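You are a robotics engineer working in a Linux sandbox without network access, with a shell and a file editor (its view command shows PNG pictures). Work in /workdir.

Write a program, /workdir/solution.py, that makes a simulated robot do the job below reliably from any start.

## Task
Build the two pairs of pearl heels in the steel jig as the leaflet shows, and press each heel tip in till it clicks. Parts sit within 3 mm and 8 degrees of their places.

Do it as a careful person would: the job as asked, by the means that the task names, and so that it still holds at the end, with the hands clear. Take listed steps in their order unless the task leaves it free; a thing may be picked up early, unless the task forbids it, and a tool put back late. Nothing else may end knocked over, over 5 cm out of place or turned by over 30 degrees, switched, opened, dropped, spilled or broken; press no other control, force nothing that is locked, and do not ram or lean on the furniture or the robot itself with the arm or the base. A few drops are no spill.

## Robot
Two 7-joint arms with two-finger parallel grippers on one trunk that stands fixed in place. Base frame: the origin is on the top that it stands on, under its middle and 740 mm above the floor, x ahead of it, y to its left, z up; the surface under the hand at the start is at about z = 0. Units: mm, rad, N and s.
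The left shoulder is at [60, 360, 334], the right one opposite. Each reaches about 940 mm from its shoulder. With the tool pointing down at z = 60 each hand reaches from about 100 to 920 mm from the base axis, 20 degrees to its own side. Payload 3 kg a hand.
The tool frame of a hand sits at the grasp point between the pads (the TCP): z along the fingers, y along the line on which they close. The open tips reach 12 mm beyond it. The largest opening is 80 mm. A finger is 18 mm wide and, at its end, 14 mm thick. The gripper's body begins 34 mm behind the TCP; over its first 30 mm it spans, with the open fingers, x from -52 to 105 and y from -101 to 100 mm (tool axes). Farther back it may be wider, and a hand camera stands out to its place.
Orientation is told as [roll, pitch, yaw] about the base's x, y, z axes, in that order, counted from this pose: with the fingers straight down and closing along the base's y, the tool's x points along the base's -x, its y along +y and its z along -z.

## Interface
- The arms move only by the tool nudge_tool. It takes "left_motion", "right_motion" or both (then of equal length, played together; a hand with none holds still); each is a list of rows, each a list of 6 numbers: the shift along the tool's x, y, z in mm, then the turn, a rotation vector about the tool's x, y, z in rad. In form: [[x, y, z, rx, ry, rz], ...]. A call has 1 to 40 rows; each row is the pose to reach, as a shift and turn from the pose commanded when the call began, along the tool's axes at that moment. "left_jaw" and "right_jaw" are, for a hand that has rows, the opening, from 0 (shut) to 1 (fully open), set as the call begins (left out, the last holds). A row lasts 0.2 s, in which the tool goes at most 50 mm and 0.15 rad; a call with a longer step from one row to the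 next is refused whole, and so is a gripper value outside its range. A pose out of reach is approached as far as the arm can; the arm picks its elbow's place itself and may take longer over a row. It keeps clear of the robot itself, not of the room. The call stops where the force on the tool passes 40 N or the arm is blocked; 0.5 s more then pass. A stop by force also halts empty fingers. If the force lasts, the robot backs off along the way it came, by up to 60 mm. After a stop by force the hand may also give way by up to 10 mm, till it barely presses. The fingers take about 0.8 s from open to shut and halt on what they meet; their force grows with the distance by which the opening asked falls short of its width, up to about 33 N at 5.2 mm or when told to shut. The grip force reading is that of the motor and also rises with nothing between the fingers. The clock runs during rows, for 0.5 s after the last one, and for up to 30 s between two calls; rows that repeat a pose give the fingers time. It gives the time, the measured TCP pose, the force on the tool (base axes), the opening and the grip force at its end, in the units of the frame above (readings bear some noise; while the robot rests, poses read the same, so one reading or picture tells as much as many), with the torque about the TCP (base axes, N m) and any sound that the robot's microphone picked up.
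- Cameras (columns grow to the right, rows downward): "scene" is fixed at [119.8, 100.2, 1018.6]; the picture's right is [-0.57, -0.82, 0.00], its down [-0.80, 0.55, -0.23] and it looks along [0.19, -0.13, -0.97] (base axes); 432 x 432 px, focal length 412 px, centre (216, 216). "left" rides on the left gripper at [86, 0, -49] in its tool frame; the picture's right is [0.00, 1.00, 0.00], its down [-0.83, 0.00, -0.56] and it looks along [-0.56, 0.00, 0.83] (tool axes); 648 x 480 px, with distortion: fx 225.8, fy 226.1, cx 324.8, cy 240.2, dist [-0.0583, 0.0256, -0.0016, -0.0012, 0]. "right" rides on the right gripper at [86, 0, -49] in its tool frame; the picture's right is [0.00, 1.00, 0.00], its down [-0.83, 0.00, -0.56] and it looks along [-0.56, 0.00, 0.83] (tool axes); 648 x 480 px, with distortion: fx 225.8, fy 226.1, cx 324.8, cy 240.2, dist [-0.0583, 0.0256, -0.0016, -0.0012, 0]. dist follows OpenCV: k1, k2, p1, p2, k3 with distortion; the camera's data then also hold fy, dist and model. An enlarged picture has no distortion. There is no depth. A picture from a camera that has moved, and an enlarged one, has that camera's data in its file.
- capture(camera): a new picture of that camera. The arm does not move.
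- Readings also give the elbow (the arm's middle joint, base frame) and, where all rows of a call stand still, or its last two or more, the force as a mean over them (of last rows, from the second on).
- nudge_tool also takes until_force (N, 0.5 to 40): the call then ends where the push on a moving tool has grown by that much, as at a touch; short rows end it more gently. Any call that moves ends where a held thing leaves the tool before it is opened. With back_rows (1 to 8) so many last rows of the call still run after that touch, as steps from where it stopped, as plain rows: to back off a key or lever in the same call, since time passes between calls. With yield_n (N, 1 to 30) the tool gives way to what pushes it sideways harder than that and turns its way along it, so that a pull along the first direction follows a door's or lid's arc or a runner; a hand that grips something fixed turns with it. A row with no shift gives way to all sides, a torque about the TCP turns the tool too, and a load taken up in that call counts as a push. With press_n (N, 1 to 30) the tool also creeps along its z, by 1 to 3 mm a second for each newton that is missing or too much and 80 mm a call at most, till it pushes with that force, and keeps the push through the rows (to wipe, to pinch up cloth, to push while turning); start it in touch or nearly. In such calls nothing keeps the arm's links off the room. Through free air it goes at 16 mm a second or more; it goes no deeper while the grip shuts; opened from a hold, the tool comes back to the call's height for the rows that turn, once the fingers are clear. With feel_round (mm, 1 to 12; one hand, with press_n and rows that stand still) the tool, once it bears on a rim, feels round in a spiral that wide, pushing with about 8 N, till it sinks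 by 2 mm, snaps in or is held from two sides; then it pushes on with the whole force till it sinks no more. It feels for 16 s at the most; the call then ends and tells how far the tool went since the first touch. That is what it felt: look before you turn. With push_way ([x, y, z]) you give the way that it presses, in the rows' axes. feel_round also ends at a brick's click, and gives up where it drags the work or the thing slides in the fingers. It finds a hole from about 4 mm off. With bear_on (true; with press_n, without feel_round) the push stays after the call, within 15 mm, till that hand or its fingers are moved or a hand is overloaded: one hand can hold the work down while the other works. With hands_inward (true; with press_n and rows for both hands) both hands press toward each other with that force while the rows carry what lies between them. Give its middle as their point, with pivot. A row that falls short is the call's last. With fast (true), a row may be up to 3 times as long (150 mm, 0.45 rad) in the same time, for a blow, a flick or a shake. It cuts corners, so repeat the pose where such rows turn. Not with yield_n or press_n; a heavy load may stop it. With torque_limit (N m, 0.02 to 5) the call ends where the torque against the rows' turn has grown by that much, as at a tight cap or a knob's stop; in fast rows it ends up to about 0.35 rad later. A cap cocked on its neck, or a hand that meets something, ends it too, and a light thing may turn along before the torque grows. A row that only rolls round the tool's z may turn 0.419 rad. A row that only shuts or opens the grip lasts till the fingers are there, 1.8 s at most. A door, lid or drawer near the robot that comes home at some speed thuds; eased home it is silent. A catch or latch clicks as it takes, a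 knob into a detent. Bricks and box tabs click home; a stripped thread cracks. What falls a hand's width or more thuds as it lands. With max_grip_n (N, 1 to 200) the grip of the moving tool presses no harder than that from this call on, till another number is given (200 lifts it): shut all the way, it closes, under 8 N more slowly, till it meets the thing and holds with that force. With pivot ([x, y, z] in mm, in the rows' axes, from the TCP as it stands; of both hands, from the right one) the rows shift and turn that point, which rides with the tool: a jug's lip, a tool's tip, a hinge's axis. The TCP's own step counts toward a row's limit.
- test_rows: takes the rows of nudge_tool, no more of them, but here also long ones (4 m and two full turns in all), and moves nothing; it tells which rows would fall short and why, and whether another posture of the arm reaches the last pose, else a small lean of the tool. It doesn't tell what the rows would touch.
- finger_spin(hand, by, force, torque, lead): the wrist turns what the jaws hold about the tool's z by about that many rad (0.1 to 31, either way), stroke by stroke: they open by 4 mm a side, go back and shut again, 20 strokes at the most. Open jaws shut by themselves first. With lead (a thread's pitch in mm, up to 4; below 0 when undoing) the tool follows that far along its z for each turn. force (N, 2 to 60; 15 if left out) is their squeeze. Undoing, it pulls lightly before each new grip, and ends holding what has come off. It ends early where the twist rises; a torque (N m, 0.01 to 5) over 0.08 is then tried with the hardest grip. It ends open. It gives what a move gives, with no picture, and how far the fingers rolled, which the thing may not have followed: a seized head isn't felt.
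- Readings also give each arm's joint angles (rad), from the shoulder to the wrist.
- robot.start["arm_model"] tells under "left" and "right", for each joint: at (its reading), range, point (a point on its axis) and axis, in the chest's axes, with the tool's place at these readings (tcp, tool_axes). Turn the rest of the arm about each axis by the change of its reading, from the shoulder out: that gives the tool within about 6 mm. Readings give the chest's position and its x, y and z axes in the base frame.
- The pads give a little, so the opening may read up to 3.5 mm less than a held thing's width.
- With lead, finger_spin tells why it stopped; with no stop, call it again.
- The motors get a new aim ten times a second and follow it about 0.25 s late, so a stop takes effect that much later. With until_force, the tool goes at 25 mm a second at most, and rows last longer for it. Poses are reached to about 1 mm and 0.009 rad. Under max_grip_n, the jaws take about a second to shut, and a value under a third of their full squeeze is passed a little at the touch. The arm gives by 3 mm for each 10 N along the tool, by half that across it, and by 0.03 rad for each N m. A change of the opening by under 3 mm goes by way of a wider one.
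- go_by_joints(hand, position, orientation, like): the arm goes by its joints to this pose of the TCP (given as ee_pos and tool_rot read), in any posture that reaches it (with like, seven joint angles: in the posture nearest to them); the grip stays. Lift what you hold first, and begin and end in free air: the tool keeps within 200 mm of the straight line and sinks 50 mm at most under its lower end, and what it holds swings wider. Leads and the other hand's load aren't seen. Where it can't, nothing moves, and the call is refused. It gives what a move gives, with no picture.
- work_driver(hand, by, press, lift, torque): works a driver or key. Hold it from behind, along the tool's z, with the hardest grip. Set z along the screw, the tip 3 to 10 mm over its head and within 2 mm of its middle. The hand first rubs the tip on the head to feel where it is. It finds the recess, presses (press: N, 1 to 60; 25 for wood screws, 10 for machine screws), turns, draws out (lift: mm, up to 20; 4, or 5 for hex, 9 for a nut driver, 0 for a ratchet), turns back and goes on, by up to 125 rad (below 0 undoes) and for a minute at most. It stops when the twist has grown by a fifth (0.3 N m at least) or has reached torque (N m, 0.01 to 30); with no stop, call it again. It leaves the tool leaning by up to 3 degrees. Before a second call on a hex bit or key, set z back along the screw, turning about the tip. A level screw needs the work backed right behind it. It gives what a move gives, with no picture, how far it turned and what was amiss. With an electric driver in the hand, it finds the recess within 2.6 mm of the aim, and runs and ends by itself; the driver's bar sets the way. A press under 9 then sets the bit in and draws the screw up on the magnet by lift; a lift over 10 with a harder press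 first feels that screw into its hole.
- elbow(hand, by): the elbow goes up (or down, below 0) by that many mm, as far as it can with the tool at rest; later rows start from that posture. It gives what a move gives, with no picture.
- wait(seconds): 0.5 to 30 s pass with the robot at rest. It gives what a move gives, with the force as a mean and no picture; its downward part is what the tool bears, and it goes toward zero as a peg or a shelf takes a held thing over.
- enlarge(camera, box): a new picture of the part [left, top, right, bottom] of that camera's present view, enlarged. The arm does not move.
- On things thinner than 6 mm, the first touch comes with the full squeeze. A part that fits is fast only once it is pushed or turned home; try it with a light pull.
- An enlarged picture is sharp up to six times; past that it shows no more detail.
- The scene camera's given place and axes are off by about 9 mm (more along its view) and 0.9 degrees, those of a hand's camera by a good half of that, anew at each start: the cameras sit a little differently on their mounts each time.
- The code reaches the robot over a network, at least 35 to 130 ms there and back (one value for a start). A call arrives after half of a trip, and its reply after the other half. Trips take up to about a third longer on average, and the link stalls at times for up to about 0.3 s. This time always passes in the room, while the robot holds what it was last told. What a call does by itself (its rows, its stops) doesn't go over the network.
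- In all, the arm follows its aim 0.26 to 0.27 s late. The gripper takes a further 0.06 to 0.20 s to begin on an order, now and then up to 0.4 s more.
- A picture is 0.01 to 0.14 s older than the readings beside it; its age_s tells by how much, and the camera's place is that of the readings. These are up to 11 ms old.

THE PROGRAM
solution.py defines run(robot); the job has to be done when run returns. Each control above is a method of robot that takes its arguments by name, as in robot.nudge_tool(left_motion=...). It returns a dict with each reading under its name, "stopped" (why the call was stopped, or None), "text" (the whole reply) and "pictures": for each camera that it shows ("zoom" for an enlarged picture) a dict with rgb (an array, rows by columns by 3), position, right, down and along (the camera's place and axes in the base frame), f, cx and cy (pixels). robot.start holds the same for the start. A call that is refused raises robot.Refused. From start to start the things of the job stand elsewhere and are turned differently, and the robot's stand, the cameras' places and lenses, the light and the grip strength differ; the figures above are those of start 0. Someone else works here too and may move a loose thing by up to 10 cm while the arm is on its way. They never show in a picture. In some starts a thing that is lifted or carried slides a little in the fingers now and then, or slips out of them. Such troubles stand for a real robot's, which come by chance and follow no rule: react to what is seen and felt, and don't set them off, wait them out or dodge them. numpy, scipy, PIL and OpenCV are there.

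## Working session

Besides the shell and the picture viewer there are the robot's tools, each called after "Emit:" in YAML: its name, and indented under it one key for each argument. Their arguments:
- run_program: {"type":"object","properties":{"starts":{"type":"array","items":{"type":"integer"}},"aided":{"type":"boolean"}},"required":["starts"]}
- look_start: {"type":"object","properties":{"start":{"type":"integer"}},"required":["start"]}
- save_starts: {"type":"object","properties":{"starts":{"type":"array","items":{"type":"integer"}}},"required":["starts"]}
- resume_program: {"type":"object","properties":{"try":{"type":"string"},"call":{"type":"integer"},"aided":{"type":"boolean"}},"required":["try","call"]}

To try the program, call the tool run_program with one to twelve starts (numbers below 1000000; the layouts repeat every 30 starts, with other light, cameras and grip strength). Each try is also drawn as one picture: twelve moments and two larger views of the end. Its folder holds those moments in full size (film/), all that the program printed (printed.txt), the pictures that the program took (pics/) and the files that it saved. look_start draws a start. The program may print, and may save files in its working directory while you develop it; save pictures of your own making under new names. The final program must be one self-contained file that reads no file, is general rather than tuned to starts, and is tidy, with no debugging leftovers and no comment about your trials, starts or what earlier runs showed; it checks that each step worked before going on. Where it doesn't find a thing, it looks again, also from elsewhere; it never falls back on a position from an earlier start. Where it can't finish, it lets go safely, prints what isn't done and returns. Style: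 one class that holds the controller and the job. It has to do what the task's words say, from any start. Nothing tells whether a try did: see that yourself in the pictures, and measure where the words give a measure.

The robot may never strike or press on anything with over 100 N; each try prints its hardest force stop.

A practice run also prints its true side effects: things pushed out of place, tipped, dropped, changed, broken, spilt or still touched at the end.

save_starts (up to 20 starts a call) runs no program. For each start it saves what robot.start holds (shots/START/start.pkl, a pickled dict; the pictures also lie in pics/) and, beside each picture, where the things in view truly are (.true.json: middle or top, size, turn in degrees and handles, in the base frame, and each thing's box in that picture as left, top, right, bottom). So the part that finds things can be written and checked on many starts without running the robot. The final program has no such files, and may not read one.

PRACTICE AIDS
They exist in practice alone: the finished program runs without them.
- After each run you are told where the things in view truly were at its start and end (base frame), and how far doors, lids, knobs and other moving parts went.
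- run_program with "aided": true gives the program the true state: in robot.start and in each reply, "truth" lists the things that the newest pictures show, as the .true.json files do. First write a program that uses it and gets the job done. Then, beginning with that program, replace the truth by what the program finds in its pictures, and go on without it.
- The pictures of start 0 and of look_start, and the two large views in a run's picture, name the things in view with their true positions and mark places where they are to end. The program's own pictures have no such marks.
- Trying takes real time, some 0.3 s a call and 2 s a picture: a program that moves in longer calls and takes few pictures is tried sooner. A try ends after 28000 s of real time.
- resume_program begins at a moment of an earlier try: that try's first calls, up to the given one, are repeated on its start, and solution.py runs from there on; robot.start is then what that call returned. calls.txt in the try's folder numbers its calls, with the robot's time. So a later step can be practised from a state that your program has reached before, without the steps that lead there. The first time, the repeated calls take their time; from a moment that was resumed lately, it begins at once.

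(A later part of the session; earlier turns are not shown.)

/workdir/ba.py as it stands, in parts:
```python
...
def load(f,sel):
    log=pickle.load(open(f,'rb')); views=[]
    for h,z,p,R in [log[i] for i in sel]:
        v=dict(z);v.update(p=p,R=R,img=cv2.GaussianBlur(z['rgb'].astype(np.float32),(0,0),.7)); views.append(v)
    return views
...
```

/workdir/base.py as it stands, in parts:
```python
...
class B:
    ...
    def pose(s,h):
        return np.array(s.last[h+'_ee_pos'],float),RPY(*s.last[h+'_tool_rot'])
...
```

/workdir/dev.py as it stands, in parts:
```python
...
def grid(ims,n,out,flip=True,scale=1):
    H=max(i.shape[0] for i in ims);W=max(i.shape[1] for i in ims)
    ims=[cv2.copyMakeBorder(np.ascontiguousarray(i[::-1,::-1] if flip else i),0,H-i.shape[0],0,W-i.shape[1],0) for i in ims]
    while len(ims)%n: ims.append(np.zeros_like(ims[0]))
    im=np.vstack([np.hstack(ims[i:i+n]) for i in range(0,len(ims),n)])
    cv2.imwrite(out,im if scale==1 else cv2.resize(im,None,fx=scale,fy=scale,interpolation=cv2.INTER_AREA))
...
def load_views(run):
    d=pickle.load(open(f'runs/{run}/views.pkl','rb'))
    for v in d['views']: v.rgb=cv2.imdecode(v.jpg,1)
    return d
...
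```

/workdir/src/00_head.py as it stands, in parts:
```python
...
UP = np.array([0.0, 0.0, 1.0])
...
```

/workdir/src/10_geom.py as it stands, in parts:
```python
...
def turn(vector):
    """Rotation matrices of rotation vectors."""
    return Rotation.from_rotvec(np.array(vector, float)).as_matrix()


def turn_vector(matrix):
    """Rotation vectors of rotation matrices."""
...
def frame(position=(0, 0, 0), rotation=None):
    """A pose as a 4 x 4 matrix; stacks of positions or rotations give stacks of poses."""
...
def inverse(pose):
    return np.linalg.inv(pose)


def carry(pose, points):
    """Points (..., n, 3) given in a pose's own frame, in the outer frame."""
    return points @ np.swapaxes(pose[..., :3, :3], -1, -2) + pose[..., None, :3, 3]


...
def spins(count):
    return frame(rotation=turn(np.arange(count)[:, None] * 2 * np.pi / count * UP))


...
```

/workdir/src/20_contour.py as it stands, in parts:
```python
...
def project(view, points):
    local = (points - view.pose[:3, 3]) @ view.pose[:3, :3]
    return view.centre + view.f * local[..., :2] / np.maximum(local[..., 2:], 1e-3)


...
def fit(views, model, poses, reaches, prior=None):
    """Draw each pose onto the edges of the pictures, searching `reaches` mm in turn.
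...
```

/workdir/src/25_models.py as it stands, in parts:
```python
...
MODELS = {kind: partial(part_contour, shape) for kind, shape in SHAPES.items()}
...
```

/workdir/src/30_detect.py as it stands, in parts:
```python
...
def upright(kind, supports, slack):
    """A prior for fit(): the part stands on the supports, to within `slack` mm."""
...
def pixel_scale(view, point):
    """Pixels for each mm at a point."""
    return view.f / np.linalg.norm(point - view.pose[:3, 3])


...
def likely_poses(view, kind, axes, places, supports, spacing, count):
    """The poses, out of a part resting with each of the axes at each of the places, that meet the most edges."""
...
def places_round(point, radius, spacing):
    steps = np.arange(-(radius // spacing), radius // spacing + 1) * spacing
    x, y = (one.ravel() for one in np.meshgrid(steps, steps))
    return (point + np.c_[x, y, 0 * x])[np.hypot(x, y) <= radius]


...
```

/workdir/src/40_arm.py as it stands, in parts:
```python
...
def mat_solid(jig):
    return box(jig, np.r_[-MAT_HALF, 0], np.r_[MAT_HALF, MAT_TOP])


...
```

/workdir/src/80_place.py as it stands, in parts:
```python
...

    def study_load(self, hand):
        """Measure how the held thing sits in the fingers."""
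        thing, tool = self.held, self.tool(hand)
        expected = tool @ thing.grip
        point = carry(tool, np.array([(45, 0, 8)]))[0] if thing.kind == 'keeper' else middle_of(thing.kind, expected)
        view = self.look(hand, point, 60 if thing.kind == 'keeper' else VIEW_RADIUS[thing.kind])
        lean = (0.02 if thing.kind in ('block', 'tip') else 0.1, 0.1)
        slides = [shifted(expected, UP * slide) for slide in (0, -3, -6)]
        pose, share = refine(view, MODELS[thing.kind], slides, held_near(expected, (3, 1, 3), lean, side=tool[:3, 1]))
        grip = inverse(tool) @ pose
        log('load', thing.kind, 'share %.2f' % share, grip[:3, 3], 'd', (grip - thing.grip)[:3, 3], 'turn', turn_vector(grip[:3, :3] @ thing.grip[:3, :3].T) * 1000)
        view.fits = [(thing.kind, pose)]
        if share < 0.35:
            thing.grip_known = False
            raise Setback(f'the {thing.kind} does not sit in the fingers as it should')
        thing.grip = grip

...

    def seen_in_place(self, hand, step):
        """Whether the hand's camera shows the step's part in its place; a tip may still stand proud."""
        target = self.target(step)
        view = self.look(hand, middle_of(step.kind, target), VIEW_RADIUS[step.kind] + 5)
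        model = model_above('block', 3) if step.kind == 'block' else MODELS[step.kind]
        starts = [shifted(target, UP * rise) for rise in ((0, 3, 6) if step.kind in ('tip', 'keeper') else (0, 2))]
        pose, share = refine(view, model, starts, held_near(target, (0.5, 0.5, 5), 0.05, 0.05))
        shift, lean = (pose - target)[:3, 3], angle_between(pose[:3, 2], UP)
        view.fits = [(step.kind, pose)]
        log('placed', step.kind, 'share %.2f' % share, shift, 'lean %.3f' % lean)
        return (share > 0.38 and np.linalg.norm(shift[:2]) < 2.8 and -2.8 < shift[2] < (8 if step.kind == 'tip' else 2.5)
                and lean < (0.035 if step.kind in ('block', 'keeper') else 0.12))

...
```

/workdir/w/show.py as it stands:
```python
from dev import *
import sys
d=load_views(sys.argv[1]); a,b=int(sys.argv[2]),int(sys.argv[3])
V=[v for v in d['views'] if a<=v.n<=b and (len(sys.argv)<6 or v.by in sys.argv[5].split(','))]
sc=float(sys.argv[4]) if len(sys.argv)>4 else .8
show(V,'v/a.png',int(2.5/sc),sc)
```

```bash
cd /workdir && for s in 3 4 6 12 11 15; do echo "== $s"; grep -n -E "^(take block|load block|base jig|in |placed block|SETBACK the block|peck block (0|15) )" runs/019_start$s/log.txt | awk '/load (ring|pearl|keeper)/{exit} {print}' | cut -c1-150 | sed -n '1,60p' | awk '/placed block/{n++} {print} n==4{exit}'; done | grep -v "base jig" | cut -c1-140 | head -150
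```

```text
== 3
55:take block pink trust 0.69 share 0.64 sup 0.49 [291.92  92.41  29.36] [ 0.07 -0.06 -0.27] [-0. -0.  1.] cost 2.11
65:load block share 0.78 [ 0.26  0.07 49.09] d [ 0.31  0.12 -0.62] turn [-3.73  4.04 -4.43]
68:load block share 0.76 [ 0.29  0.05 49.14] d [ 0.03 -0.02  0.06] turn [0.86 2.79 2.28]
75:peck block 0 [-0.15  0.15 -2.73]
76:in [-0.15  0.15 -0.33]
79:placed block share 0.82 [ 0.16 -0.13 -0.94] lean 0.005
85:take block pink trust 0.85 share 0.59 sup 0.49 [ 284.95 -484.61   28.93] [ 0.03 -0.06  0.01] [0. 0. 1.] cost 2.77
95:load block share 0.71 [-23.38   0.08  42.94] d [0.09 0.07 0.31] turn [0.39 9.48 0.32]
98:load block share 0.73 [-23.41  -0.02  42.98] d [-0.03 -0.1   0.03] turn [ 2.65 -0.09 -1.8 ]
105:peck block 0 [ 0.15 -0.01 -3.08]
106:in [ 0.15 -0.01 -0.68]
109:placed block share 0.75 [ 0.12 -0.27 -0.75] lean 0.005
115:take block silver trust 0.75 share 0.58 sup 0.34 [407.27 118.19  29.39] [-0.35  0.15 -0.6 ] [-0.01  0.01  1.  ] cost 2.85
125:load block share 0.74 [23.76  0.01 42.05] d [ 0.6   0.05 -0.82] turn [0.07 3.19 4.7 ]
128:load block share 0.75 [23.64  0.03 42.08] d [-0.12  0.01  0.02] turn [44.02 -5.49 75.37]
135:peck block 0 [-0.64 -0.32  1.13]
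165:peck block 15 [-0.93 -1.12  0.83]
168:load block share 0.73 [23.61 -0.1  41.7 ] d [-0.04 -0.12 -0.38] turn [5.2  2.93 3.85]
175:peck block 0 [ 0.3  -0.41  1.07]
205:peck block 15 [ 0.25 -1.32  0.78]
207:SETBACK the block does not go in
210:load block share 0.78 [24.04 -0.07 41.21] d [ 0.43  0.03 -0.48] turn [11.97 14.34 20.83]
213:load block share 0.71 [23.94 -0.03 41.22] d [-0.09  0.04  0.01] turn [-19.67  -3.98 -31.56]
220:peck block 0 [-0.13 -0.01  1.22]
250:peck block 15 [-0.33 -0.75  1.02]
253:load block share 0.74 [23.57 -0.17 41.09] d [-0.38 -0.15 -0.13] turn [43.04 -5.26 66.23]
260:peck block 0 [-0.09 -0.53  1.12]
290:peck block 15 [-0.31 -1.63  0.82]
292:SETBACK the block does not go in
303:take block silver trust 0.79 share 0.57 sup 0.48 [ 410.56 -595.73   28.88] [ 0.07 -0.04 -0.45] [ 0. -0.  1.] cost 2.17
313:load block share 0.63 [-22.07  -0.04  40.67] d [ 1.01 -0.08 -0.93] turn [-0.01  3.87  6.83]
316:load block share 0.51 [-22.08  -0.06  40.61] d [-0.   -0.02 -0.06] turn [-72.8   -1.55 128.77]
323:peck block 0 [ 0.44 -0.09  1.21]
353:peck block 15 [ 0.34 -0.38  1.01]
356:load block share 0.55 [-22.35  -0.43  40.55] d [-0.27 -0.37 -0.06] turn [ 33.81  -3.75 -42.73]
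363:peck block 0 [-0.13 -0.12 -2.35]
364:in [-0.13 -0.12  0.05]
367:placed block share 0.79 [ 0.53 -0.23 -0.52] lean 0.004
373:take block silver trust 0.75 share 0.75 sup 0.41 [  43.   -551.92   20.01] [-0.01  0.02 -0.2 ] [-0. -0.  1.] cost 3.47
383:load block share 0.72 [-32.78  -0.16  32.59] d [ 0.19 -0.2  -0.18] turn [-5.93  6.31 14.69]
386:load block share 0.73 [-32.76  -0.13  32.21] d [ 0.02  0.03 -0.39] turn [ 10.19  -5.19 -10.96]
393:peck block 0 [ 0.15 -0.59  0.2 ]
398:in [ 0.57 -0.63 -0.3 ]
401:placed block share 0.71 [ 0.09  0.02 -0.56] lean 0.001
== 4
53:take block pink trust 0.56 share 0.43 sup 0.35 [ 144.8  -115.7    20.43] [-0.29  0.18  0.61] [0. 0. 1.] cost 1.96
63:load block share 0.67 [-0.36 -0.2  49.87] d [-0.22 -0.17  0.81] turn [-5.2  19.35 24.96]
66:load block share 0.72 [-0.24 -0.16 49.74] d [ 0.12  0.04 -0.13] turn [ -1.65  -2.05 -38.6 ]
73:peck block 0 [-0.28 -0.43  0.73]
82:in [-0.23  0.77  0.43]
85:placed block share 0.79 [-0.02  0.64 -0.43] lean 0.002
93:take block pink trust 0.65 share 0.59 sup 0.40 [187.16 346.35  29.26] [-0.3   0.01 -0.6 ] [-0.01 -0.    1.  ] cost 3.07
104:load block share 0.81 [23.99  0.15 42.57] d [ 0.95  0.17 -0.97] turn [24.2  -7.81 40.2 ]
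107:load block share 0.82 [23.98  0.19 42.67] d [-0.01  0.04  0.09] turn [3.94 3.42 6.19]
114:peck block 0 [-0.17 -0.3   0.67]
144:peck block 15 [ 0.34 -0.91  0.67]
147:load block share 0.83 [24.08  0.04 41.96] d [ 0.1  -0.15 -0.71] turn [ -94.82    5.47 -166.34]
154:peck block 0 [ 0.37 -0.8   0.93]
184:peck block 15 [-0.69  0.12  1.03]
186:SETBACK the block does not go in
189:load block share 0.75 [23.96  0.08 41.74] d [-0.12  0.03 -0.22] turn [-5.58 -1.26 -7.98]
192:load block share 0.80 [23.96  0.1  41.81] d [-0.    0.02  0.07] turn [-14.47   2.83 -23.53]
199:peck block 0 [-0.16  1.41  0.83]
229:peck block 15 [-0.06 -0.38  0.72]
232:load block share 0.80 [24.14  0.08 41.41] d [ 0.18 -0.02 -0.4 ] turn [-24.7    4.53 -42.37]
239:peck block 0 [ 0.14 -0.01  1.07]
269:peck block 15 [ 0.1  -0.85  0.67]
271:SETBACK the block does not go in
282:take block pink trust 0.73 share 0.58 sup 0.45 [ 350.19 -175.87   29.02] [-0.14 -0.03  0.36] [0. 0. 1.] cost 1.46
292:load block share 0.75 [-12.38   0.16  48.11] d [-0.01  0.17  0.78] turn [ 2.93 15.2   3.37]
295:load block share 0.74 [-12.32   0.13  47.95] d [ 0.06 -0.03 -0.16] turn [ 0.48 -3.5   0.56]
302:peck block 0 [-0.34  0.14 -2.78]
303:in [-0.34  0.14 -0.38]
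306:placed block share 0.82 [ 0.11 -0.05 -0.58] lean 0.004
312:take block silver trust 0.79 share 0.52 sup 0.47 [ 436.09 -110.84   29.09] [-0.02 -0.03 -0.02] [-0. -0.  1.] cost 0.99
322:load block share 0.79 [ 0.82  0.16 49.12] d [ 0.94  0.22 -0.31] turn [  -1.72    7.16 -216.8 ]
325:load block share 0.76 [ 0.83  0.17 49.08] d [ 0.02  0.   -0.05] turn [ 0.16 -0.65 -0.76]
332:peck block 0 [ 0.19 -0.11  0.37]
335:in [-0.21 -0.09 -0.53]
338:placed block share 0.82 [ 0.32 -0.01 -0.4 ] lean 0.003
346:take block silver trust 0.73 share 0.37 sup -0.04 [364.85 487.05  29.04] [0.06 0.02 0.08] [-0.  0.  1.] cost 1.70
361:take block silver trust 0.71 share 0.60 sup 0.45 [344.98 389.56  28.95] [-0.18 -0.02 -0.37] [-0. -0.  1.] cost 2.31
371:load block share 0.75 [13.84 -0.21 45.87] d [ 1.7  -0.21 -1.43] turn [ 9.81  8.44 47.18]
374:load block share 0.71 [13.86 -0.24 45.88] d [ 0.02 -0.03  0.02] turn [0.94 1.94 1.5 ]
381:peck block 0 [ 0.9  -0.49  0.8 ]
394:in [-0.38  0.42 -0.1 ]
397:placed block share 0.75 [-0.39 -0.04 -0.57] lean 0.003
== 6
56:take block pink trust 0.75 share 0.68 sup 0.52 [501.02  -2.78  29.41] [ 0.18 -0.11  0.27] [-0.  0.  1.] cost 2.09
66:load block share 0.68 [ 1.86 -0.14 47.93] d [ 0.86 -0.07 -0.6 ] turn [ -5.19  -4.46 -20.27]
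69:load block share 0.68 [ 1.8  -0.21 48.07] d [-0.06 -0.07  0.14] turn [ 0.6   3.31 -7.75]
76:peck block 0 [1.   0.22 1.68]
79:in [-0.5   0.25 -0.03]
82:placed block share 0.71 [-0.26 -0.46 -0.37] lean 0.002
103:take block pink trust 0.72 share 0.63 sup 0.51 [ 206.61 -422.69   29.21] [-0.03  0.09  1.32] [ 0.   -0.01  1.  ] cost 10.08
126:take block pink trust 0.81 share 0.65 sup 0.45 [ 352.35 -536.46   29.26] [-0.01  0.16  0.15] [-0. -0.  1.] cost 4.76
136:load block share 0.61 [-11.1   -0.13  48.75] d [ 0.23 -0.14  0.55] turn [-24.57  16.85  87.78]
139:load block share 0.63 [-10.9   -0.31  48.53] d [ 0.21 -0.18 -0.22] turn [-19.71  -1.76  94.9 ]
146:peck block 0 [1.01 0.81 0.98]
176:peck block 15 [ 0.48 -0.73  0.68]
179:load block share 0.61 [-12.7   -0.14  47.47] d [-1.8   0.17 -1.06] turn [  36.9   -43.55 -151.58]
186:peck block 0 [-0.03  0.49  0.9 ]
216:peck block 15 [-0.98 -0.78  0.81]
218:SETBACK the block does not go in
221:load block share 0.63 [-13.11   0.02  47.61] d [-0.41  0.16  0.13] turn [-12.34   1.74  33.39]
224:load block share 0.64 [-12.79  -0.22  47.21] d [ 0.32 -0.24 -0.4 ] turn [-7.63 -4.58 41.32]
231:peck block 0 [-0.2   1.14  1.21]
261:peck block 15 [-0.07 -1.28  0.91]
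264:load block share 0.65 [-14.08  -0.08  46.62] d [-1.29  0.15 -0.59] turn [  65.16  -26.74 -217.45]
271:peck block 0 [-0.05  0.09  1.19]
301:peck block 15 [-0.1  -0.42  0.79]
303:SETBACK the block does not go in
316:take block pink trust 0.74 share 0.63 sup 0.47 [410.43 -54.7   29.3 ] [-0.35  0.3   1.1 ] [ 0. -0.  1.] cost 0.99
326:load block share 0.75 [ 0.71 -0.23 49.63] d [-0.16 -0.17  0.73] turn [-2.28  2.21 -6.54]
329:load block share 0.76 [ 0.65 -0.23 49.71] d [-0.06 -0.    0.08] turn [ 0.29  1.64 -0.54]
336:peck block 0 [-0.52 -0.13  0.43]
343:in [-0.72  0.07  0.33]
346:placed block share 0.78 [-0.27 -0.15 -0.44] lean 0.004
352:take block silver trust 0.83 share 0.77 sup 0.50 [461.7   88.98  29.23] [0.02 0.12 0.37] [-0. -0.  1.] cost 1.51
362:load block share 0.63 [-10.23  -0.23  47.7 ] d [ 0.74 -0.27 -0.49] turn [1.2  4.15 3.12]
365:load block share 0.66 [-10.37  -0.14  47.78] d [-0.14  0.08  0.07] turn [-1.04 -0.81 -0.12]
372:peck block 0 [ 0.14 -0.62  0.62]
377:in [-0.68  0.28 -0.08]
380:placed block share 0.80 [-0.02 -0.06 -0.37] lean 0.003
388:take block silver trust 0.75 share 0.59 sup 0.42 [ 473.1  -597.77   29.24] [-0.26 -0.    0.73] [-0. -0.  1.] cost 2.75
398:load block share 0.64 [ 1.39 -0.21 49.07] d [ 0.18 -0.25 -0.35] turn [ 1.05 -4.94  3.82]
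401:load block share 0.63 [ 1.31 -0.25 49.11] d [-0.08 -0.04  0.04] turn [ 0.78 -0.08  4.72]
408:peck block 0 [-0.01  0.56  0.68]
417:in [ 0.44  0.02 -0.13]
420:placed block share 0.69 [-0.13  0.   -0.3 ] lean 0.004
== 12
51:take block pink trust 0.79 share 0.58 sup 0.41 [390.81 320.03  29.14] [ 0.01 -0.23  0.59] [-0.  0.  1.] cost 0.99
61:load block share 0.77 [ 0.81  0.19 49.5 ] d [-0.15  0.19  0.52] turn [  3.06  10.98 -25.95]
64:load block share 0.75 [ 0.92  0.18 49.36] d [ 0.11 -0.01 -0.14] turn [ 0.27 -5.2   3.11]
71:peck block 0 [ 0.04 -0.3   0.72]
76:in [-0.23 -0.18  0.12]
79:placed block share 0.78 [ 0.5  -0.18 -0.45] lean 0.006
85:take block pink trust 0.79 share 0.42 sup 0.00 [ 287.12 -472.82   29.08] [-0.01  0.01  0.08] [ 0. -0.  1.] cost 2.58
100:take block pink trust 0.73 share 0.68 sup 0.48 [ 356.84 -465.31   29.2 ] [-0.39  0.04  0.78] [ 0. -0.  1.] cost 1.76
110:load block share 0.73 [-12.81   0.2   48.66] d [-0.47  0.15  0.9 ] turn [-11.15  13.19  67.3 ]
113:load block share 0.74 [-12.81   0.18  48.72] d [-0.   -0.02  0.06] turn [  9.52   1.74 -34.73]
120:peck block 0 [ 0.07 -0.68 -2.72]
121:in [ 0.07 -0.68 -0.32]
124:placed block share 0.79 [ 0.36 -0.   -0.36] lean 0.002
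130:take block silver trust 0.77 share 0.45 sup 0.42 [315.5  226.73  29.26] [-0.03 -0.05  0.12] [-0.  0.  1.] cost 1.33
138:SETBACK the block has slipped
143:take block silver trust 0.72 share 0.73 sup 0.47 [312.54 227.96  29.3 ] [-0.15 -0.02  0.2 ] [0. 0. 1.] cost 1.33
153:load block share 0.72 [ 0.43  0.13 50.85] d [0.26 0.12 0.34] turn [ 4.82 15.12 -2.1 ]
156:load block share 0.66 [ 0.27  0.02 50.9 ] d [-0.16 -0.11  0.05] turn [ 3.35 -2.98 50.47]
```

```bash
cd /workdir && export OMP_NUM_THREADS=1 OPENBLAS_NUM_THREADS=1; cat > w/a.py <<'E'
from dev import *
out=[]
for run in sorted(glob.glob('runs/01[79]_start*')):
    try: d=load_views(run[5:])
    except Exception as e: print(run,e); continue
    for v in d['views']:
        if getattr(v,'fits',None) and v.fits[0][0]=='block' and v.by in('take','examine','study_load','seen_in_place'):
            v.run=run[5:]; v.blurs={}; v.jig=d['jig']; out.append(v)
print(len(out))
pickle.dump(out,open('w/blocks.pkl','wb'))
for v in out:
    p=v.fits[0][1]; e=(inverse(p)@v.pose)[:3,3]
    v.az=np.degrees(np.arctan2(e[1],-e[0])); v.el=np.degrees(np.arctan2(e[2],np.hypot(e[0],e[1])))
sel=sorted([v for v in out if v.by in('take','study_load')],key=lambda v:abs(v.az))
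print([(int(v.az),int(v.el)) for v in sel])
pick=[sel[i] for i in np.linspace(0,len(sel)*.6,12).astype(int)]
ims=[]
for v in pick:
    c=project(v,carry(v.fits[0][1],np.array([[0,0,13.]])))[0]; s=pixel_scale(v,v.fits[0][1][:3,3])*30
    M=np.array([[-200/s,0,200+c[0]*200/s],[0,-200/s,200+c[1]*200/s]])
    im=cv2.warpAffine(v.rgb[:,:,::-1],M,(400,400),flags=cv2.INTER_CUBIC); cv2.putText(im,'%d %d'%(v.az,v.el),(5,20),0,.7,(255,255,0),2); ims.append(im)
grid(ims,4,'v/a.png',flip=False)
E
./py w/a.py
```

```text
283
[(0, 58), (0, 46), (0, 47), (1, 74), (1, 71), (-2, 50), (-2, 57), (-2, 50), (2, 76), (-2, 35), (-2, 35), (4, 74), (-4, 72), (5, 69), (-6, 71), (8, 69), (9, 61), (9, 51), (9, 51), (10, 47), (10, 47), (11, 60), (-11, 74), (12, 51), (12, 51), (12, 59), (-12, 70), (-13, 70), (13, 50), (14, 49), (-17, 47), (-17, 47), (-18, 58), (-19, 71), (19, 58), (-19, 71), (-20, 84), (-21, 49), (-21, 49), (-22, 59), (-23, 48), (-23, 47), (-23, 75), (-23, 59), (-25, 46), (-25, 46), (-25, 57), (26, 48), (26, 48), (26, 58), (-27, 57), (-27, 57), (-29, 51), (-29, 51), (-29, 66), (30, 58), (-30, 61), (31, 48), (31, 47), (31, 50), (32, 76), (33, 59), (33, 50), (33, 50), (33, 71), (33, 71), (-40, 49), (-40, 49), (-41, 67), (-42, 60), (-42, 60), (-42, 59), (42, 37), (42, 37), (42, 60), (42, 50), (42, 50), (-43, 60), (-43, 60), (-43, 66), (-43, 57), (-43, 57), (-44, 68), (44, 50), (45, 48), (45, 48), (46, 48), (47, 58), (47, 50), (47, 48), (47, 50), (47, 80), (-47, 60), (-47, 60), (47, 50), (48, 50), (48, 60), (-48, 68), (48, 60), (49, 59), (52, 80), (-52, 59), (-52, 66), (-53, 59), (53, 83), (54, 47), (54, 51), (54, 60), (55, 51), (55, 47), (56, 58), (60, 81), (61, 81), (-63, 73), (66, 83), (-67, 70), (-67, 74), (-68, 49), (-70, 70), (-77, 47), (-77, 58), (-78, 60), (78, 48), (-78, 50), (79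, 59), (-80, 48), (-80, 51), (80, 48), (-84, 58), (-85, 37), (-85, 37), (-86, 66), (-87, 27), (-87, 26), (-88, 39), (-88, 26), (-88, 57), (-89, 26), (-90, 63), (-90, 58), (-92, 26), (-95, 26), (-96, 68), (-97, 58), (-98, 62), (-100, 62), (-102, 60), (-102, 38), (-103, 62), (-107, 60), (116, 24), (116, 26), (117, 24), (119, 26), (119, 40), (120, 26), (120, 27), (121, 26), (-125, 37), (125, 42), (125, 26), (127, 23), (128, 23), (129, 23), (132, 23), (-135, 51), (140, 36), (-142, 37), (142, 36), (142, 50), (159, 44), (-160, 83), (166, 23), (167, 38), (170, 23), (171, 23), (172, 23), (173, 23), (174, 23)]
```

View /workdir/v/a.png

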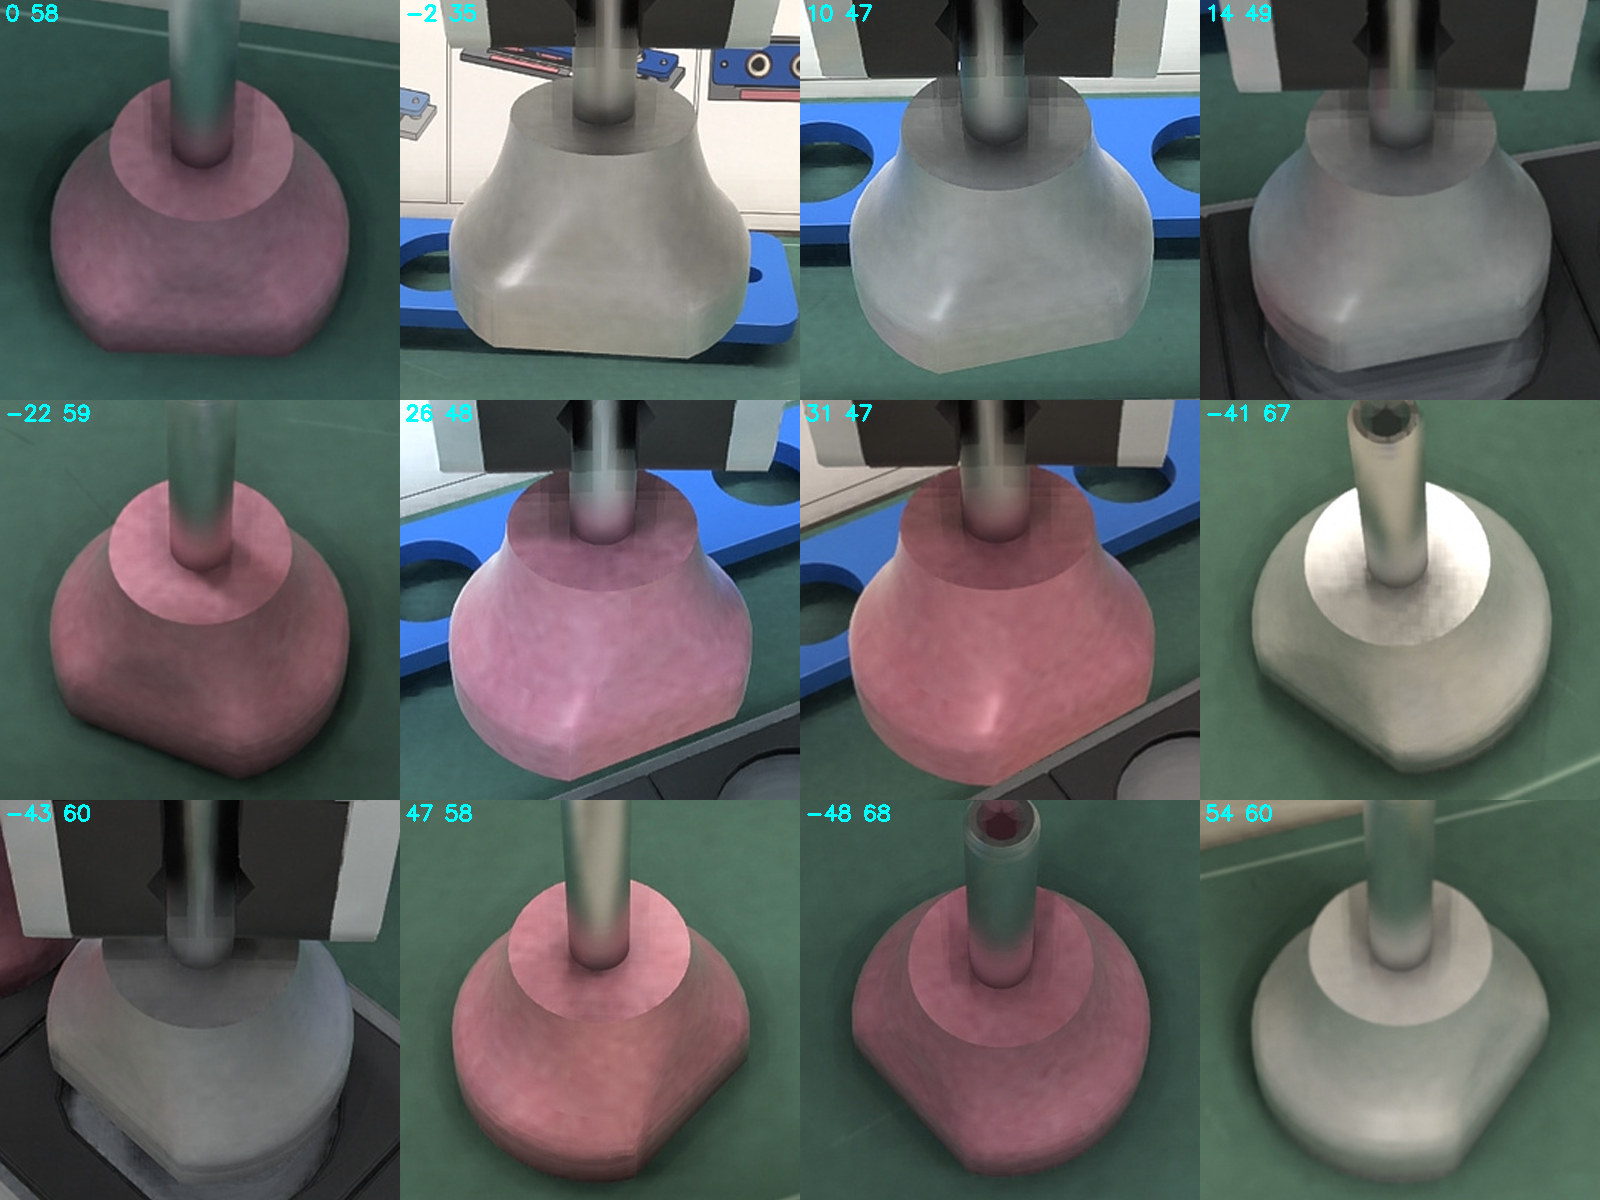

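```bash
cd /workdir && export OMP_NUM_THREADS=1 OPENBLAS_NUM_THREADS=1; ls shots | tr '\n' ' '; ls shots/4 shots/4/pics; python - <<'E'
import json,glob
f=glob.glob('/workdir/shots/4/pics/*scene.true.json')[0]
d=json.load(open(f)); print(type(d), str(d)[:900])
E
```

```text
0 1 10 11 12 13 14 15 16 17 18 19 2 3 4 5 6 7 8 9 shots/4:
pics
start.pkl

shots/4/pics:
000_left.json
000_left.png
000_left.true.json
000_right.json
000_right.png
000_right.true.json
000_scene.json
000_scene.png
000_scene.true.json
<class 'dict'> {'time_s': 0.0, 'things': [{'name': 'keeper plate', 'centre': [466.0, 104.0, 25.0], 'size': [292.0, 52.0, 8.0], 'yaw': -90.0, 'tilt': 0, 'foot_top_z': [21.0, 29.0], 'box': [151, 159, 272, 185]}, {'name': 'pink heel block', 'centre': [189.0, 345.0, 39.0], 'size': [44.0, 40.0, 60.0], 'yaw': -115.0, 'tilt': 0, 'foot_top_z': [9.0, 69.0], 'box': [101, 284, 121, 303]}, {'name': 'gold crystal ring', 'centre': [261.0, -145.0, 13.0], 'size': [25.0, 25.0, 8.0], 'yaw': -113.0, 'tilt': 0, 'foot_top_z': [9.0, 17.0], 'box': [316, 245, 328, 256]}, {'name': 'white pearl', 'centre': [484.0, 365.0, 22.0], 'size': [29.0, 29.0, 26.0], 'yaw': 120.0, 'tilt': 0, 'foot_top_z': [9.0, 35.0], 'box': [97, 165, 110, 177]}, {'name': 'pink heel block', 'centre': [146.0, -113.0, 30.0], 'size': [44.0, 40.0, 60.0], 'yaw': -7.0, 'tilt': 0, 'foot_top_z': [0.0, 60.0], 'box': [305, 291, 323, 311]}, {'name': 'gold crystal rin
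```

```bash
cd /workdir && export OMP_NUM_THREADS=1 OPENBLAS_NUM_THREADS=1; cat > w/a.py <<'E'
from dev import *
import json
V=pickle.load(open('w/blocks.pkl','rb'))
def truths(s):
    T=[]
    for f in glob.glob(f'shots/{s}/pics/*.true.json'):
        T+=[t for t in json.load(open(f))['things'] if 'block' in t['name']]
    return T
def azel(v,p):
    e=(inverse(p)@v.pose)[:3,3]; return np.degrees(np.arctan2(e[1],-e[0])),np.degrees(np.arctan2(e[2],np.hypot(e[0],e[1])))
wrap=lambda a:(a+180)%360-180
for i,v in enumerate(V):
    if v.by!='take': continue
    p=v.fits[0][1]; T=truths(v.run.split('start')[1]); t=min(T,key=lambda t:np.linalg.norm(np.array(t['centre'][:2])-p[:2,3]))
    d=np.linalg.norm(np.array(t['centre'][:2])-p[:2,3])
    yaw=np.degrees(np.arctan2(p[1,0],p[0,0]))
    loads=[]
    for w in V[i+1:]:
        if w.by!='study_load' or w.run!=v.run: break
        loads.append(w)
    g0=loads[0].held[1] if loads else None
    ds=[int(np.degrees(turn_vector((inverse(g0)@inverse(w.tool)@w.fits[0][1])[:3,:3])[2])) for w in loads]
    pl=V[i+1+len(loads)] if i+1+len(loads)<len(V) else None
    py=int(np.degrees(np.arctan2(pl.fits[0][1][1,0],pl.fits[0][1][0,0]))) if pl is not None and pl.by=='seen_in_place' else None
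    print(v.run,v.n,'az %4d %2d'%azel(V[i-1],p),'| %4d %2d'%azel(v,p),'| load',('%4d %2d'%azel(loads[0],loads[0].fits[0][1])) if loads else '', ' err %6.1f'%wrap(yaw-t['yaw']-90) if d<5 and t['tilt']<3 else ' err    ?  ',ds,py)
E
./py w/a.py
```

```text
017_start1 118 az   30 66 |   26 58 | load   26 48  err    0.0 [0, 0] 0
017_start1 151 az   -4 67 |    0 58 | load    0 46  err    0.3 [0, 0] 0
017_start1 187 az   53 67 |   56 58 | load   55 47  err    1.4 [-1, -1] 0
017_start1 226 az  -26 72 |  -29 66 | load  -27 57  err   -2.5 [2, 1] 0
017_start2 93 az  137 60 |  142 50 | load  140 36  err   -0.9 [-2, 0] 0
017_start2 121 az  -63 78 |  -67 74 | load  -67 70  err    0.2 [0, -3] 0
017_start2 154 az   -5 78 |    1 74 | load   err   -0.4 [] None
017_start2 178 az    1 78 |  -11 74 | load  -12 70  err    1.6 [0, 0] 0
017_start2 208 az   13 78 |    4 74 | load    5 69  err    0.4 [0, 3] 0
017_start7 129 az  -50 73 |  -52 66 | load  -53 59  err    0.2 [0, 0] 0
017_start7 167 az  -20 68 |  -22 59 | load  -21 49  err    0.2 [0, 0] 0
017_start7 207 az   13 67 |   12 59 | load   13 50  err    0.1 [0, 0] 0
017_start7 241 az   44 67 |   49 59 | load   46 48  err    0.7 [-2, -1] 0
017_start8 86 az   58 68 |   48 60 | load   47 50  err    0.2 [0, 0] 0
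017_start8 115 az  -49 74 |  -48 68 | load  -47 60  err   -0.3 [0, 0] 0
017_start8 147 az  -42 74 |  -44 68 | load  -43 60  err   -0.8 [0, 0] 0
017_start8 182 az  153 58 |  159 44 | load   err    2.7 [] None
017_start8 201 az  -79 68 |  -78 60 | load  -78 50  err   -5.4 [0, 9] 0
019_start11 80 az   17 67 |   19 58 | load   err   -0.2 [] None
019_start11 102 az  -32 67 |  -97 58 | load   err    ?   [] None
019_start11 137 az  -28 67 |  -18 58 | load  -17 47  err    ?   [0, 0] 0
019_start11 173 az  -35 73 |  -23 75 | load  -19 71  err   -2.5 [2, 2] 0
019_start11 207 az -168 62 | -135 51 | load -142 37  err  -17.7 [-7, 10, 32] 0
019_start11 281 az   60 84 |   53 83 | load   52 80  err    0.3 [1, -2] 0
019_start12 82 az   30 67 |   30 58 | load   31 47  err   -1.2 [1, 1] 0
019_start12 117 az  -66 78 |  -63 73 | load   err    0.0 [] None
019_start12 141 az  -92 72 |  -86 66 | load  -90 58  err    ?   [-3, -1] -1
019_start12 180 az  -86 67 |  -84 58 | load   err   13.1 [] None
019_start12 201 az  -74 67 |  -77 58 | load  -77 47  err    ?   [0, -2] 0
019_start12 247 az  166 50 |  167 38 | load  166 23  err    ?   [0, 3, 5, 6, 4, 7] None
019_start12 387 az    4 62 |   -2 50 | load   err    ?   [] None
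019_start12 413 az   -4 62 |   -2 50 | load   -2 35  err    ?   [0, 0] 0
019_start15 142 az -116 67 |   47 58 | load   45 48  err    0.5 [-1, -1] 0
019_start15 182 az   43 69 |   48 60 | load   48 50  err   -0.3 [0, 0] 0
019_start15 222 az   14 69 |    9 61 | load    9 51  err   -0.2 [0, 0] 0
019_start15 259 az  -39 68 |  -30 61 | load  -29 51  err   -1.1 [1, 1] 0
019_start16 135 az  -35 66 |  -25 57 | load  -25 46  err    0.5 [0, 0] 0
019_start16 176 az   -8 87 |  -20 84 | load   err    ?   [] None
019_start3 89 az   43 67 |   42 60 | load   42 50  err    0.2 [0, 0] 0
019_start3 121 az   36 79 |   32 76 | load   33 71  err   -0.0 [0, 0] 0
019_start3 156 az   91 56 |  125 42 | load  125 26  err  -75.9 [0, -5, -5, -6, -4, -9] None
019_start3 295 az    3 79 |    2 76 | load    1 71  err    ?   [0, -8, -5] 0
019_start3 354 az   64 85 |   66 83 | load   60 81  err   -0.4 [0, 0] 0
019_start4 85 az   83 67 |   79 59 | load   78 48  err   -0.1 [-1, 0] 0
019_start4 131 az  118 55 |  119 40 | load  117 24  err  -34.9 [-2, -3, 7, 8, 10, 12] None
019_start4 270 az  -48 72 |  -43 66 | load  -43 57  err    ?   [0, 0] 0
019_start4 306 az   -1 66 |   -2 57 | load   10 47  err  -12.3 [12, 12] 0
019_start4 344 az   36 61 |   31 50 | load   err    0.9 [] None
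019_start4 371 az   46 61 |   44 50 | load   42 37  err    ?   [-2, -2] 0
019_start5 82 az  -21 68 |  -23 59 | load  -23 48  err    0.2 [0, 0] 0
019_start5 120 az  -52 68 |  -42 59 | load  -40 49  err   -1.7 [0, 1] 0
019_start5 157 az -117 51 |  -88 39 | load  -89 26  err    ?   [-1, 0, 0, -4, -7, 0] 0
019_start5 291 az  -80 61 |  -80 51 | load  -85 37  err    5.2 [-4, -4] 0
019_start6 97 az   18 68 |   11 60 | load   12 51  err   -0.6 [1, 1] 0
019_start6 143 az -150 84 | -160 83 | load   err    5.6 [] None
019_start6 178 az -109 74 |  -96 68 | load -102 60  err    ?   [-5, -10, -1, -3, -6, 6] None
019_start6 321 az   38 67 |   33 59 | load   33 50  err    ?   [0, 0] 0
019_start6 357 az  -47 73 |  -41 67 | load  -42 60  err    0.2 [0, 0] 0
019_start6 400 az   53 68 |   54 60 | load   55 51  err   -0.5 [0, 0] 0
```

```bash
cd /workdir && export OMP_NUM_THREADS=1 OPENBLAS_NUM_THREADS=1; nproc; cat > w/a.py <<'E'
from dev import *
import json,time
V=pickle.load(open('w/blocks.pkl','rb'))
def truths(s):
    T=[]
    for f in glob.glob(f'shots/{s}/pics/*.true.json'):
        T+=[t for t in json.load(open(f))['things'] if 'block' in t['name']]
    return T
def azel(v,p):
    e=(inverse(p)@v.pose)[:3,3]; return np.degrees(np.arctan2(e[1],-e[0])),np.degrees(np.arctan2(e[2],np.hypot(e[0],e[1])))
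wrap=lambda a:(a+180)%360-180
def best_fit2(views, kind, starts, prior, reaches=(2.5, 1.8, 1.2, 0.8, 0.6),N=36,K=2):
    poses = np.array(starts).reshape(-1, 4, 4)
    for count, reach in enumerate(reaches):
        if kind == 'block' and count == len(reaches) - 3:
            poses = (poses[:K,None] @ spins(N)).reshape(-1,4,4)
        poses, explained, share = fit(views, MODELS[kind], poses, [reach] * 2, prior)
        order = np.argsort(-explained * share)[:max(len(poses) // 2, 4)]
        poses, explained, share = poses[order], explained[order], share[order]
    return Record(kind=kind, pose=poses[0], share=share[0], merit=explained[0] * share[0] / len(views))
R=[]
for run in sorted({v.run for v in V}):
    d=load_views(run); T=truths(run.split('start')[1]); T=list({tuple(t['centre']):t for t in T}.values())
    for v in d['views']:
        if v.by not in('examine','take'): continue
        for t in T:
            if t['tilt']>2 or np.linalg.norm(v.point[:2]-t['centre'][:2])>22: continue
            tp=frame(np.r_[t['centre'][:2],t['foot_top_z'][0]],turn(UP*np.radians(t['yaw']+90))); tp=tp@frame((-2,0,0))
            sup=[mat_solid(d['jig'])]
            st=likely_poses(v,'block',UP[None],places_round(tp[:3,3],8,1.5),sup,1.5,4)
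            e=[]
            for f in (best_fit,best_fit2,partial(best_fit2,N=24)):
                t0=time.time(); r=f([v],'block',st,upright('block',sup,.5)); e.append(wrap(np.degrees(np.arctan2(r.pose[1,0],r.pose[0,0]))-t['yaw']-90)); e.append(time.time()-t0)
            if r.share>.45: R.append([*azel(v,tp),np.linalg.norm(v.pose[:3,3]-tp[:3,3]),*e,azel(v,r.pose)[0]])
        v.blurs={}
R=np.array(R); R[:,0]=abs(R[:,0]); np.save('w/R.npy',R)
for r in R[np.argsort(R[:,0])]:
    if abs(r[3:9:2]).max()>3: print(r.round(0)[[0,1,2,3,5,7,9]])
print(len(R),R[:,4:9:2].mean(0),np.histogram(R[:,0],[0,30,60,75,90,120,180])[0])
E
./py w/a.py
```

```text
1
[  2.  82. 344.   5.  -1.  -2.  -3.]
[ 10.  58. 174.  -9.   2. -10.   0.]
[ 11.  66. 231. -10. -22. -23. -12.]
[ 12.  60. 167.  -4.  -1.  -1.  11.]
[ 19.  69. 226. -15.  -1.  -1.  18.]
[ 21.  69. 230.  14.   0.   0. -20.]
[ 23.  59. 172.  12.   0.   0. -22.]
[ 32.  67. 218. 160.  -0.  -0.  31.]
[ 34.  74. 244.  -7.  -1.   1. -32.]
[ 46.  70. 363.  -6.   9.   3. -42.]
[ 53.  83. 192.  -9.   0.  -0.  53.]
[ 57.  67. 219. -16. -16. -16. -74.]
[ 60.  58. 161. -16. -16. -16. -77.]
[ 66.  84. 197. -19. -19. -19.  47.]
[ 68.  75. 193.  -4.   1.  -4. -72.]
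[ 73.  60. 168.   5.   5.   5. -67.]
[ 74.  68. 227.   5.   5.   5. -69.]
[ 86.  62. 211.   5.  -0.  -0. -86.]
[ 86.  51. 156.   5.   0.   0. -85.]
[ 98.  59. 160.  19.   1.  -1. -98.]
[ 100.   68.  218.    5.    1.   -6. -106.]
[104.  69. 365.   2.  -6.  21. -83.]
[ 110.   79.  347.  -30.  -10.  -15. -125.]
[111.  74. 355.  -9.   1.   6. 117.]
[ 116.   68.  233.  -28.  -28.  -28. -145.]
[ 118.   52.  158.    7.  -13.    7. -111.]
[ 122.   65.  376.  -19.    1.   -8. -130.]
[123.  75. 352. -13.  -3. -13. 110.]
[131.  80. 346.  -8.  -1.   7. 139.]
[131.  90. 341. -16. -16. -16. 165.]
[ 134.   77.  350.   -4.   -4.  -17. -151.]
[139.  61. 214.  -3.   7.  11. 149.]
[140.  65. 377.   3.  13.   3. 142.]
[ 140.   70.  362.    6.  -14.  -10. -150.]
[ 144.   75.  354.    7.    7.    7. -137.]
[ 151.   77.  350.    1.    7.   12. -139.]
[ 151.   62.  213.   10.  -10.    1. -150.]
[151.  59. 190.   3.   3.  18. 169.]
[153.  56. 191.  25. -15. -20. 134.]
[ 154.   41.  142.   55.   35.   55. -151.]
[ 157.   85.  252.    8.    8.    8. -149.]
[157.  44. 140.   3.  23.   3. 160.]
[ 159.   43.  148.  -15.  -15.  -15. -173.]
[164.  76. 346. -14.   5.  -0. 164.]
[ 166.   57.  404.    9.  -10.  -14. -180.]
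[ 167.   84.  187.    3.    3.    3. -164.]
[167.  57. 197. -45. -45. -45. 123.]
[ 170.   73.  357.   16.   16.   16. -154.]
[170.  78. 349.   4.  -6.   4. 174.]
[171.  90. 341.   5.   5.   5. 116.]
135 [0.27 0.42 0.31] [32 44 10  9 11 29]
```

```bash
cd /workdir && export OMP_NUM_THREADS=1 OPENBLAS_NUM_THREADS=1; sed -n '78,152p' runs/019_start16/log.txt | cut -c1-170 | grep -v "^   *[0-9]* go"; ./py w/show.py 019_start16 160 215 0.45
```

```text
load block share 0.70 [ 1.09 -0.26 49.83] d [ 0.27 -0.31  0.41] turn [ 2.06  9.92 -1.5 ]
  146 nu l t 269 [351.3, -107.9, 159.6] [-0.003, -0.012, 0.452] F [0.5, -0.2, 0.4] w 7.3 28.3   
  148 nu l t 273 [351.7, -108.3, 87.2] [-0.003, -0.012, 0.452] F [0.5, -0.7, -0.3] w 7.3 29.1 {'until_force': 8}  
load block share 0.68 [ 1.13 -0.28 49.83] d [ 0.04 -0.02 -0.  ] turn [ 0.62  0.16 -3.24]
base jig share 0.66 [ 0.54 -0.57 -0.1 ]
  151 nu l t 275 [352.3, -108.4, 83.0] [-0.004, -0.012, 0.442] F [0.8, -0.3, 0.2] w 7.3 28.8 {'until_force': 8}  
  152 nu l t 276 [351.2, -109.0, 80.1] [-0.002, -0.012, 0.442] F [0.8, -0.1, -0.1] w 7.3 29.2 {'until_force': 8}  
  153 nu l t 277 [351.6, -108.7, 76.9] [-0.002, -0.012, 0.444] F [0.2, -1.2, -0.5] w 7.3 28.8 {'until_force': 8}  
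  154 nu l t 278 [351.6, -108.7, 74.5] [-0.004, -0.012, 0.444] F [-0.3, 0.0, -0.5] w 7.3 29.1 {'until_force': 8}  
  155 nu l t 280 [352.7, -109.2, 73.2] [-0.004, -0.012, 0.444] F [0.2, 0.4, 0.5] w 7.3 29.9 {'until_force': 4.0} stopped in row 5 (left hand): FORCE 
peck block 0 [ 0.77 -0.6   1.27]
  156 nu l t 282 [352.5, -107.9, 72.8] [0.005, -0.014, 0.443] F [-0.5, -0.4, 0.6] w 7.3 29.0 {'until_force': 4.2} stopped in row 6 (left hand): FORCE 
peck block 1 [0.47 1.15 0.87]
  157 nu l t 283 [351.7, -108.9, 72.5] [0.004, -0.012, 0.444] F [0.3, 0.7, -0.2] w 7.3 29.0 {'until_force': 4.4} stopped in row 5 (left hand): FORCE 
peck block 2 [-0.4   0.06  0.57]
  158 nu l t 285 [352.7, -109.0, 72.9] [-0.009, -0.012, 0.443] F [-0.6, 0.8, 0.1] w 7.3 29.0 {'until_force': 4.6} stopped in row 7 (left hand): FORCE 
peck block 3 [ 0.87 -0.63  0.98]
  159 nu l t 288 [350.9, -108.8, 69.4] [0.003, -0.012, 0.443] F [-0.7, 0.0, 0.7] w 7.3 29.2 {'until_force': 4.8} stopped in row 7 (left hand): FORCE 
peck block 4 [-1.18  0.11 -2.53]
in [-1.18  0.11 -0.13]
  160 nu l t 289 [350.9, -108.8, 69.4] [0.003, -0.012, 0.443] F [-0.6, 0.7, -0.4] w 17.4 0.1 {'left_jaw': 0.21}  
  161 nu l t 291 [351.0, -108.4, 114.9] [0.003, -0.012, 0.443] F [0.5, -0.6, -0.6] w 17.4 0.0   
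placed block share 0.72 [-0.17 -0.06 -0.5 ] lean 0.004
  163 nu l t 293 [351.1, -108.7, 150.0] [0.003, -0.012, 0.443] F [0.8, 0.5, -0.4] w 17.4 0.0   
== CHECKPOINT 163 done cpu 140
  173 nu r t 318 [122.0, -499.8, 151.8] [0.485, 0.618, -0.984] F [-0.1, 0.7, -0.3] w 80.1 0.1   
  175 nu r t 321 [145.8, -492.9, 92.4] [0.485, 0.618, -0.984] F [0.1, 0.1, 0.3] w 22.1 0.1 {'until_force': 10, 'right_jaw': 0.28}  
take block pink trust 0.76 share 0.64 sup 0.42 [ 172.21 -487.93   26.64] [-0.21 -0.    0.69] [-0.4  -0.    0.92] cost 6.37
  177 nu r t 323 [154.4, -490.7, 71.1] [0.485, 0.618, -0.984] F [-0.6, 0.0, 1.3] w 22.1 0.1 {'until_force': 8}  
  178 nu r t 325 [156.6, -489.8, 64.4] [0.485, 0.618, -0.984] F [0.4, 0.4, 0.2] w 22.1 0.0 {'until_force': 8}  
  179 nu r t 326 [158.2, -488.5, 58.2] [0.485, 0.618, -0.984] F [-1.0, -0.9, -0.2] w 22.1 0.1 {'until_force': 8}  
  180 nu r t 327 [160.9, -487.8, 51.5] [0.485, 0.616, -0.984] F [0.1, 0.2, 0.4] w 22.1 0.0 {'until_force': 5}  
at [-0.85  0.23  0.28]
  181 nu r t 329 [160.9, -487.8, 51.4] [0.485, 0.616, -0.984] F [-0.7, 0.1, 0.3] w 7.3 29.1 {'right_jaw': 0.0}  
  182 nu r t 331 [121.3, -499.7, 152.4] [0.485, 0.618, -0.984] F [0.7, -0.3, -1.4] w 7.3 29.2   
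== CHECKPOINT 182 taken cpu 155
SETBACK the block has slipped
== CHECKPOINT 193 taken cpu 177
SETBACK the pink block is no longer there
  198 nu r t 368 [229.1, -446.9, 149.5] [-0.002, 0.848, 0.314] F [-0.3, -0.2, -0.4] w 0.0 20.7   
== CHECKPOINT 208 taken cpu 200
SETBACK the pink block is no longer there
  213 nu r t 398 [229.6, -446.7, 150.2] [0.002, 0.848, 0.319] F [0.8, 0.0, 0.3] w 0.0 20.8   
== CHECKPOINT 223 taken cpu 218
SETBACK the pink block is no longer there
  228 nu r t 424 [229.4, -446.4, 149.9] [0.002, 0.855, 0.316] F [-0.3, 0.4, 0.1] w 0.0 20.8   
== CHECKPOINT 238 taken cpu 234
SETBACK the pink block is no longer there
  243 nu r t 448 [229.4, -446.3, 149.4] [0.003, 0.853, 0.314] F [-0.3, 0.8, 0.1] w 0.0 20.5   
== CHECKPOINT 252 taken cpu 252
SETBACK the pink block is no longer there
  257 nu r t 474 [229.7, -445.9, 150.4] [0.002, 0.848, 0.318] F [0.3, -0.3, 1.0] w 0.0 20.9   
== CHECKPOINT 266 taken cpu 270
```

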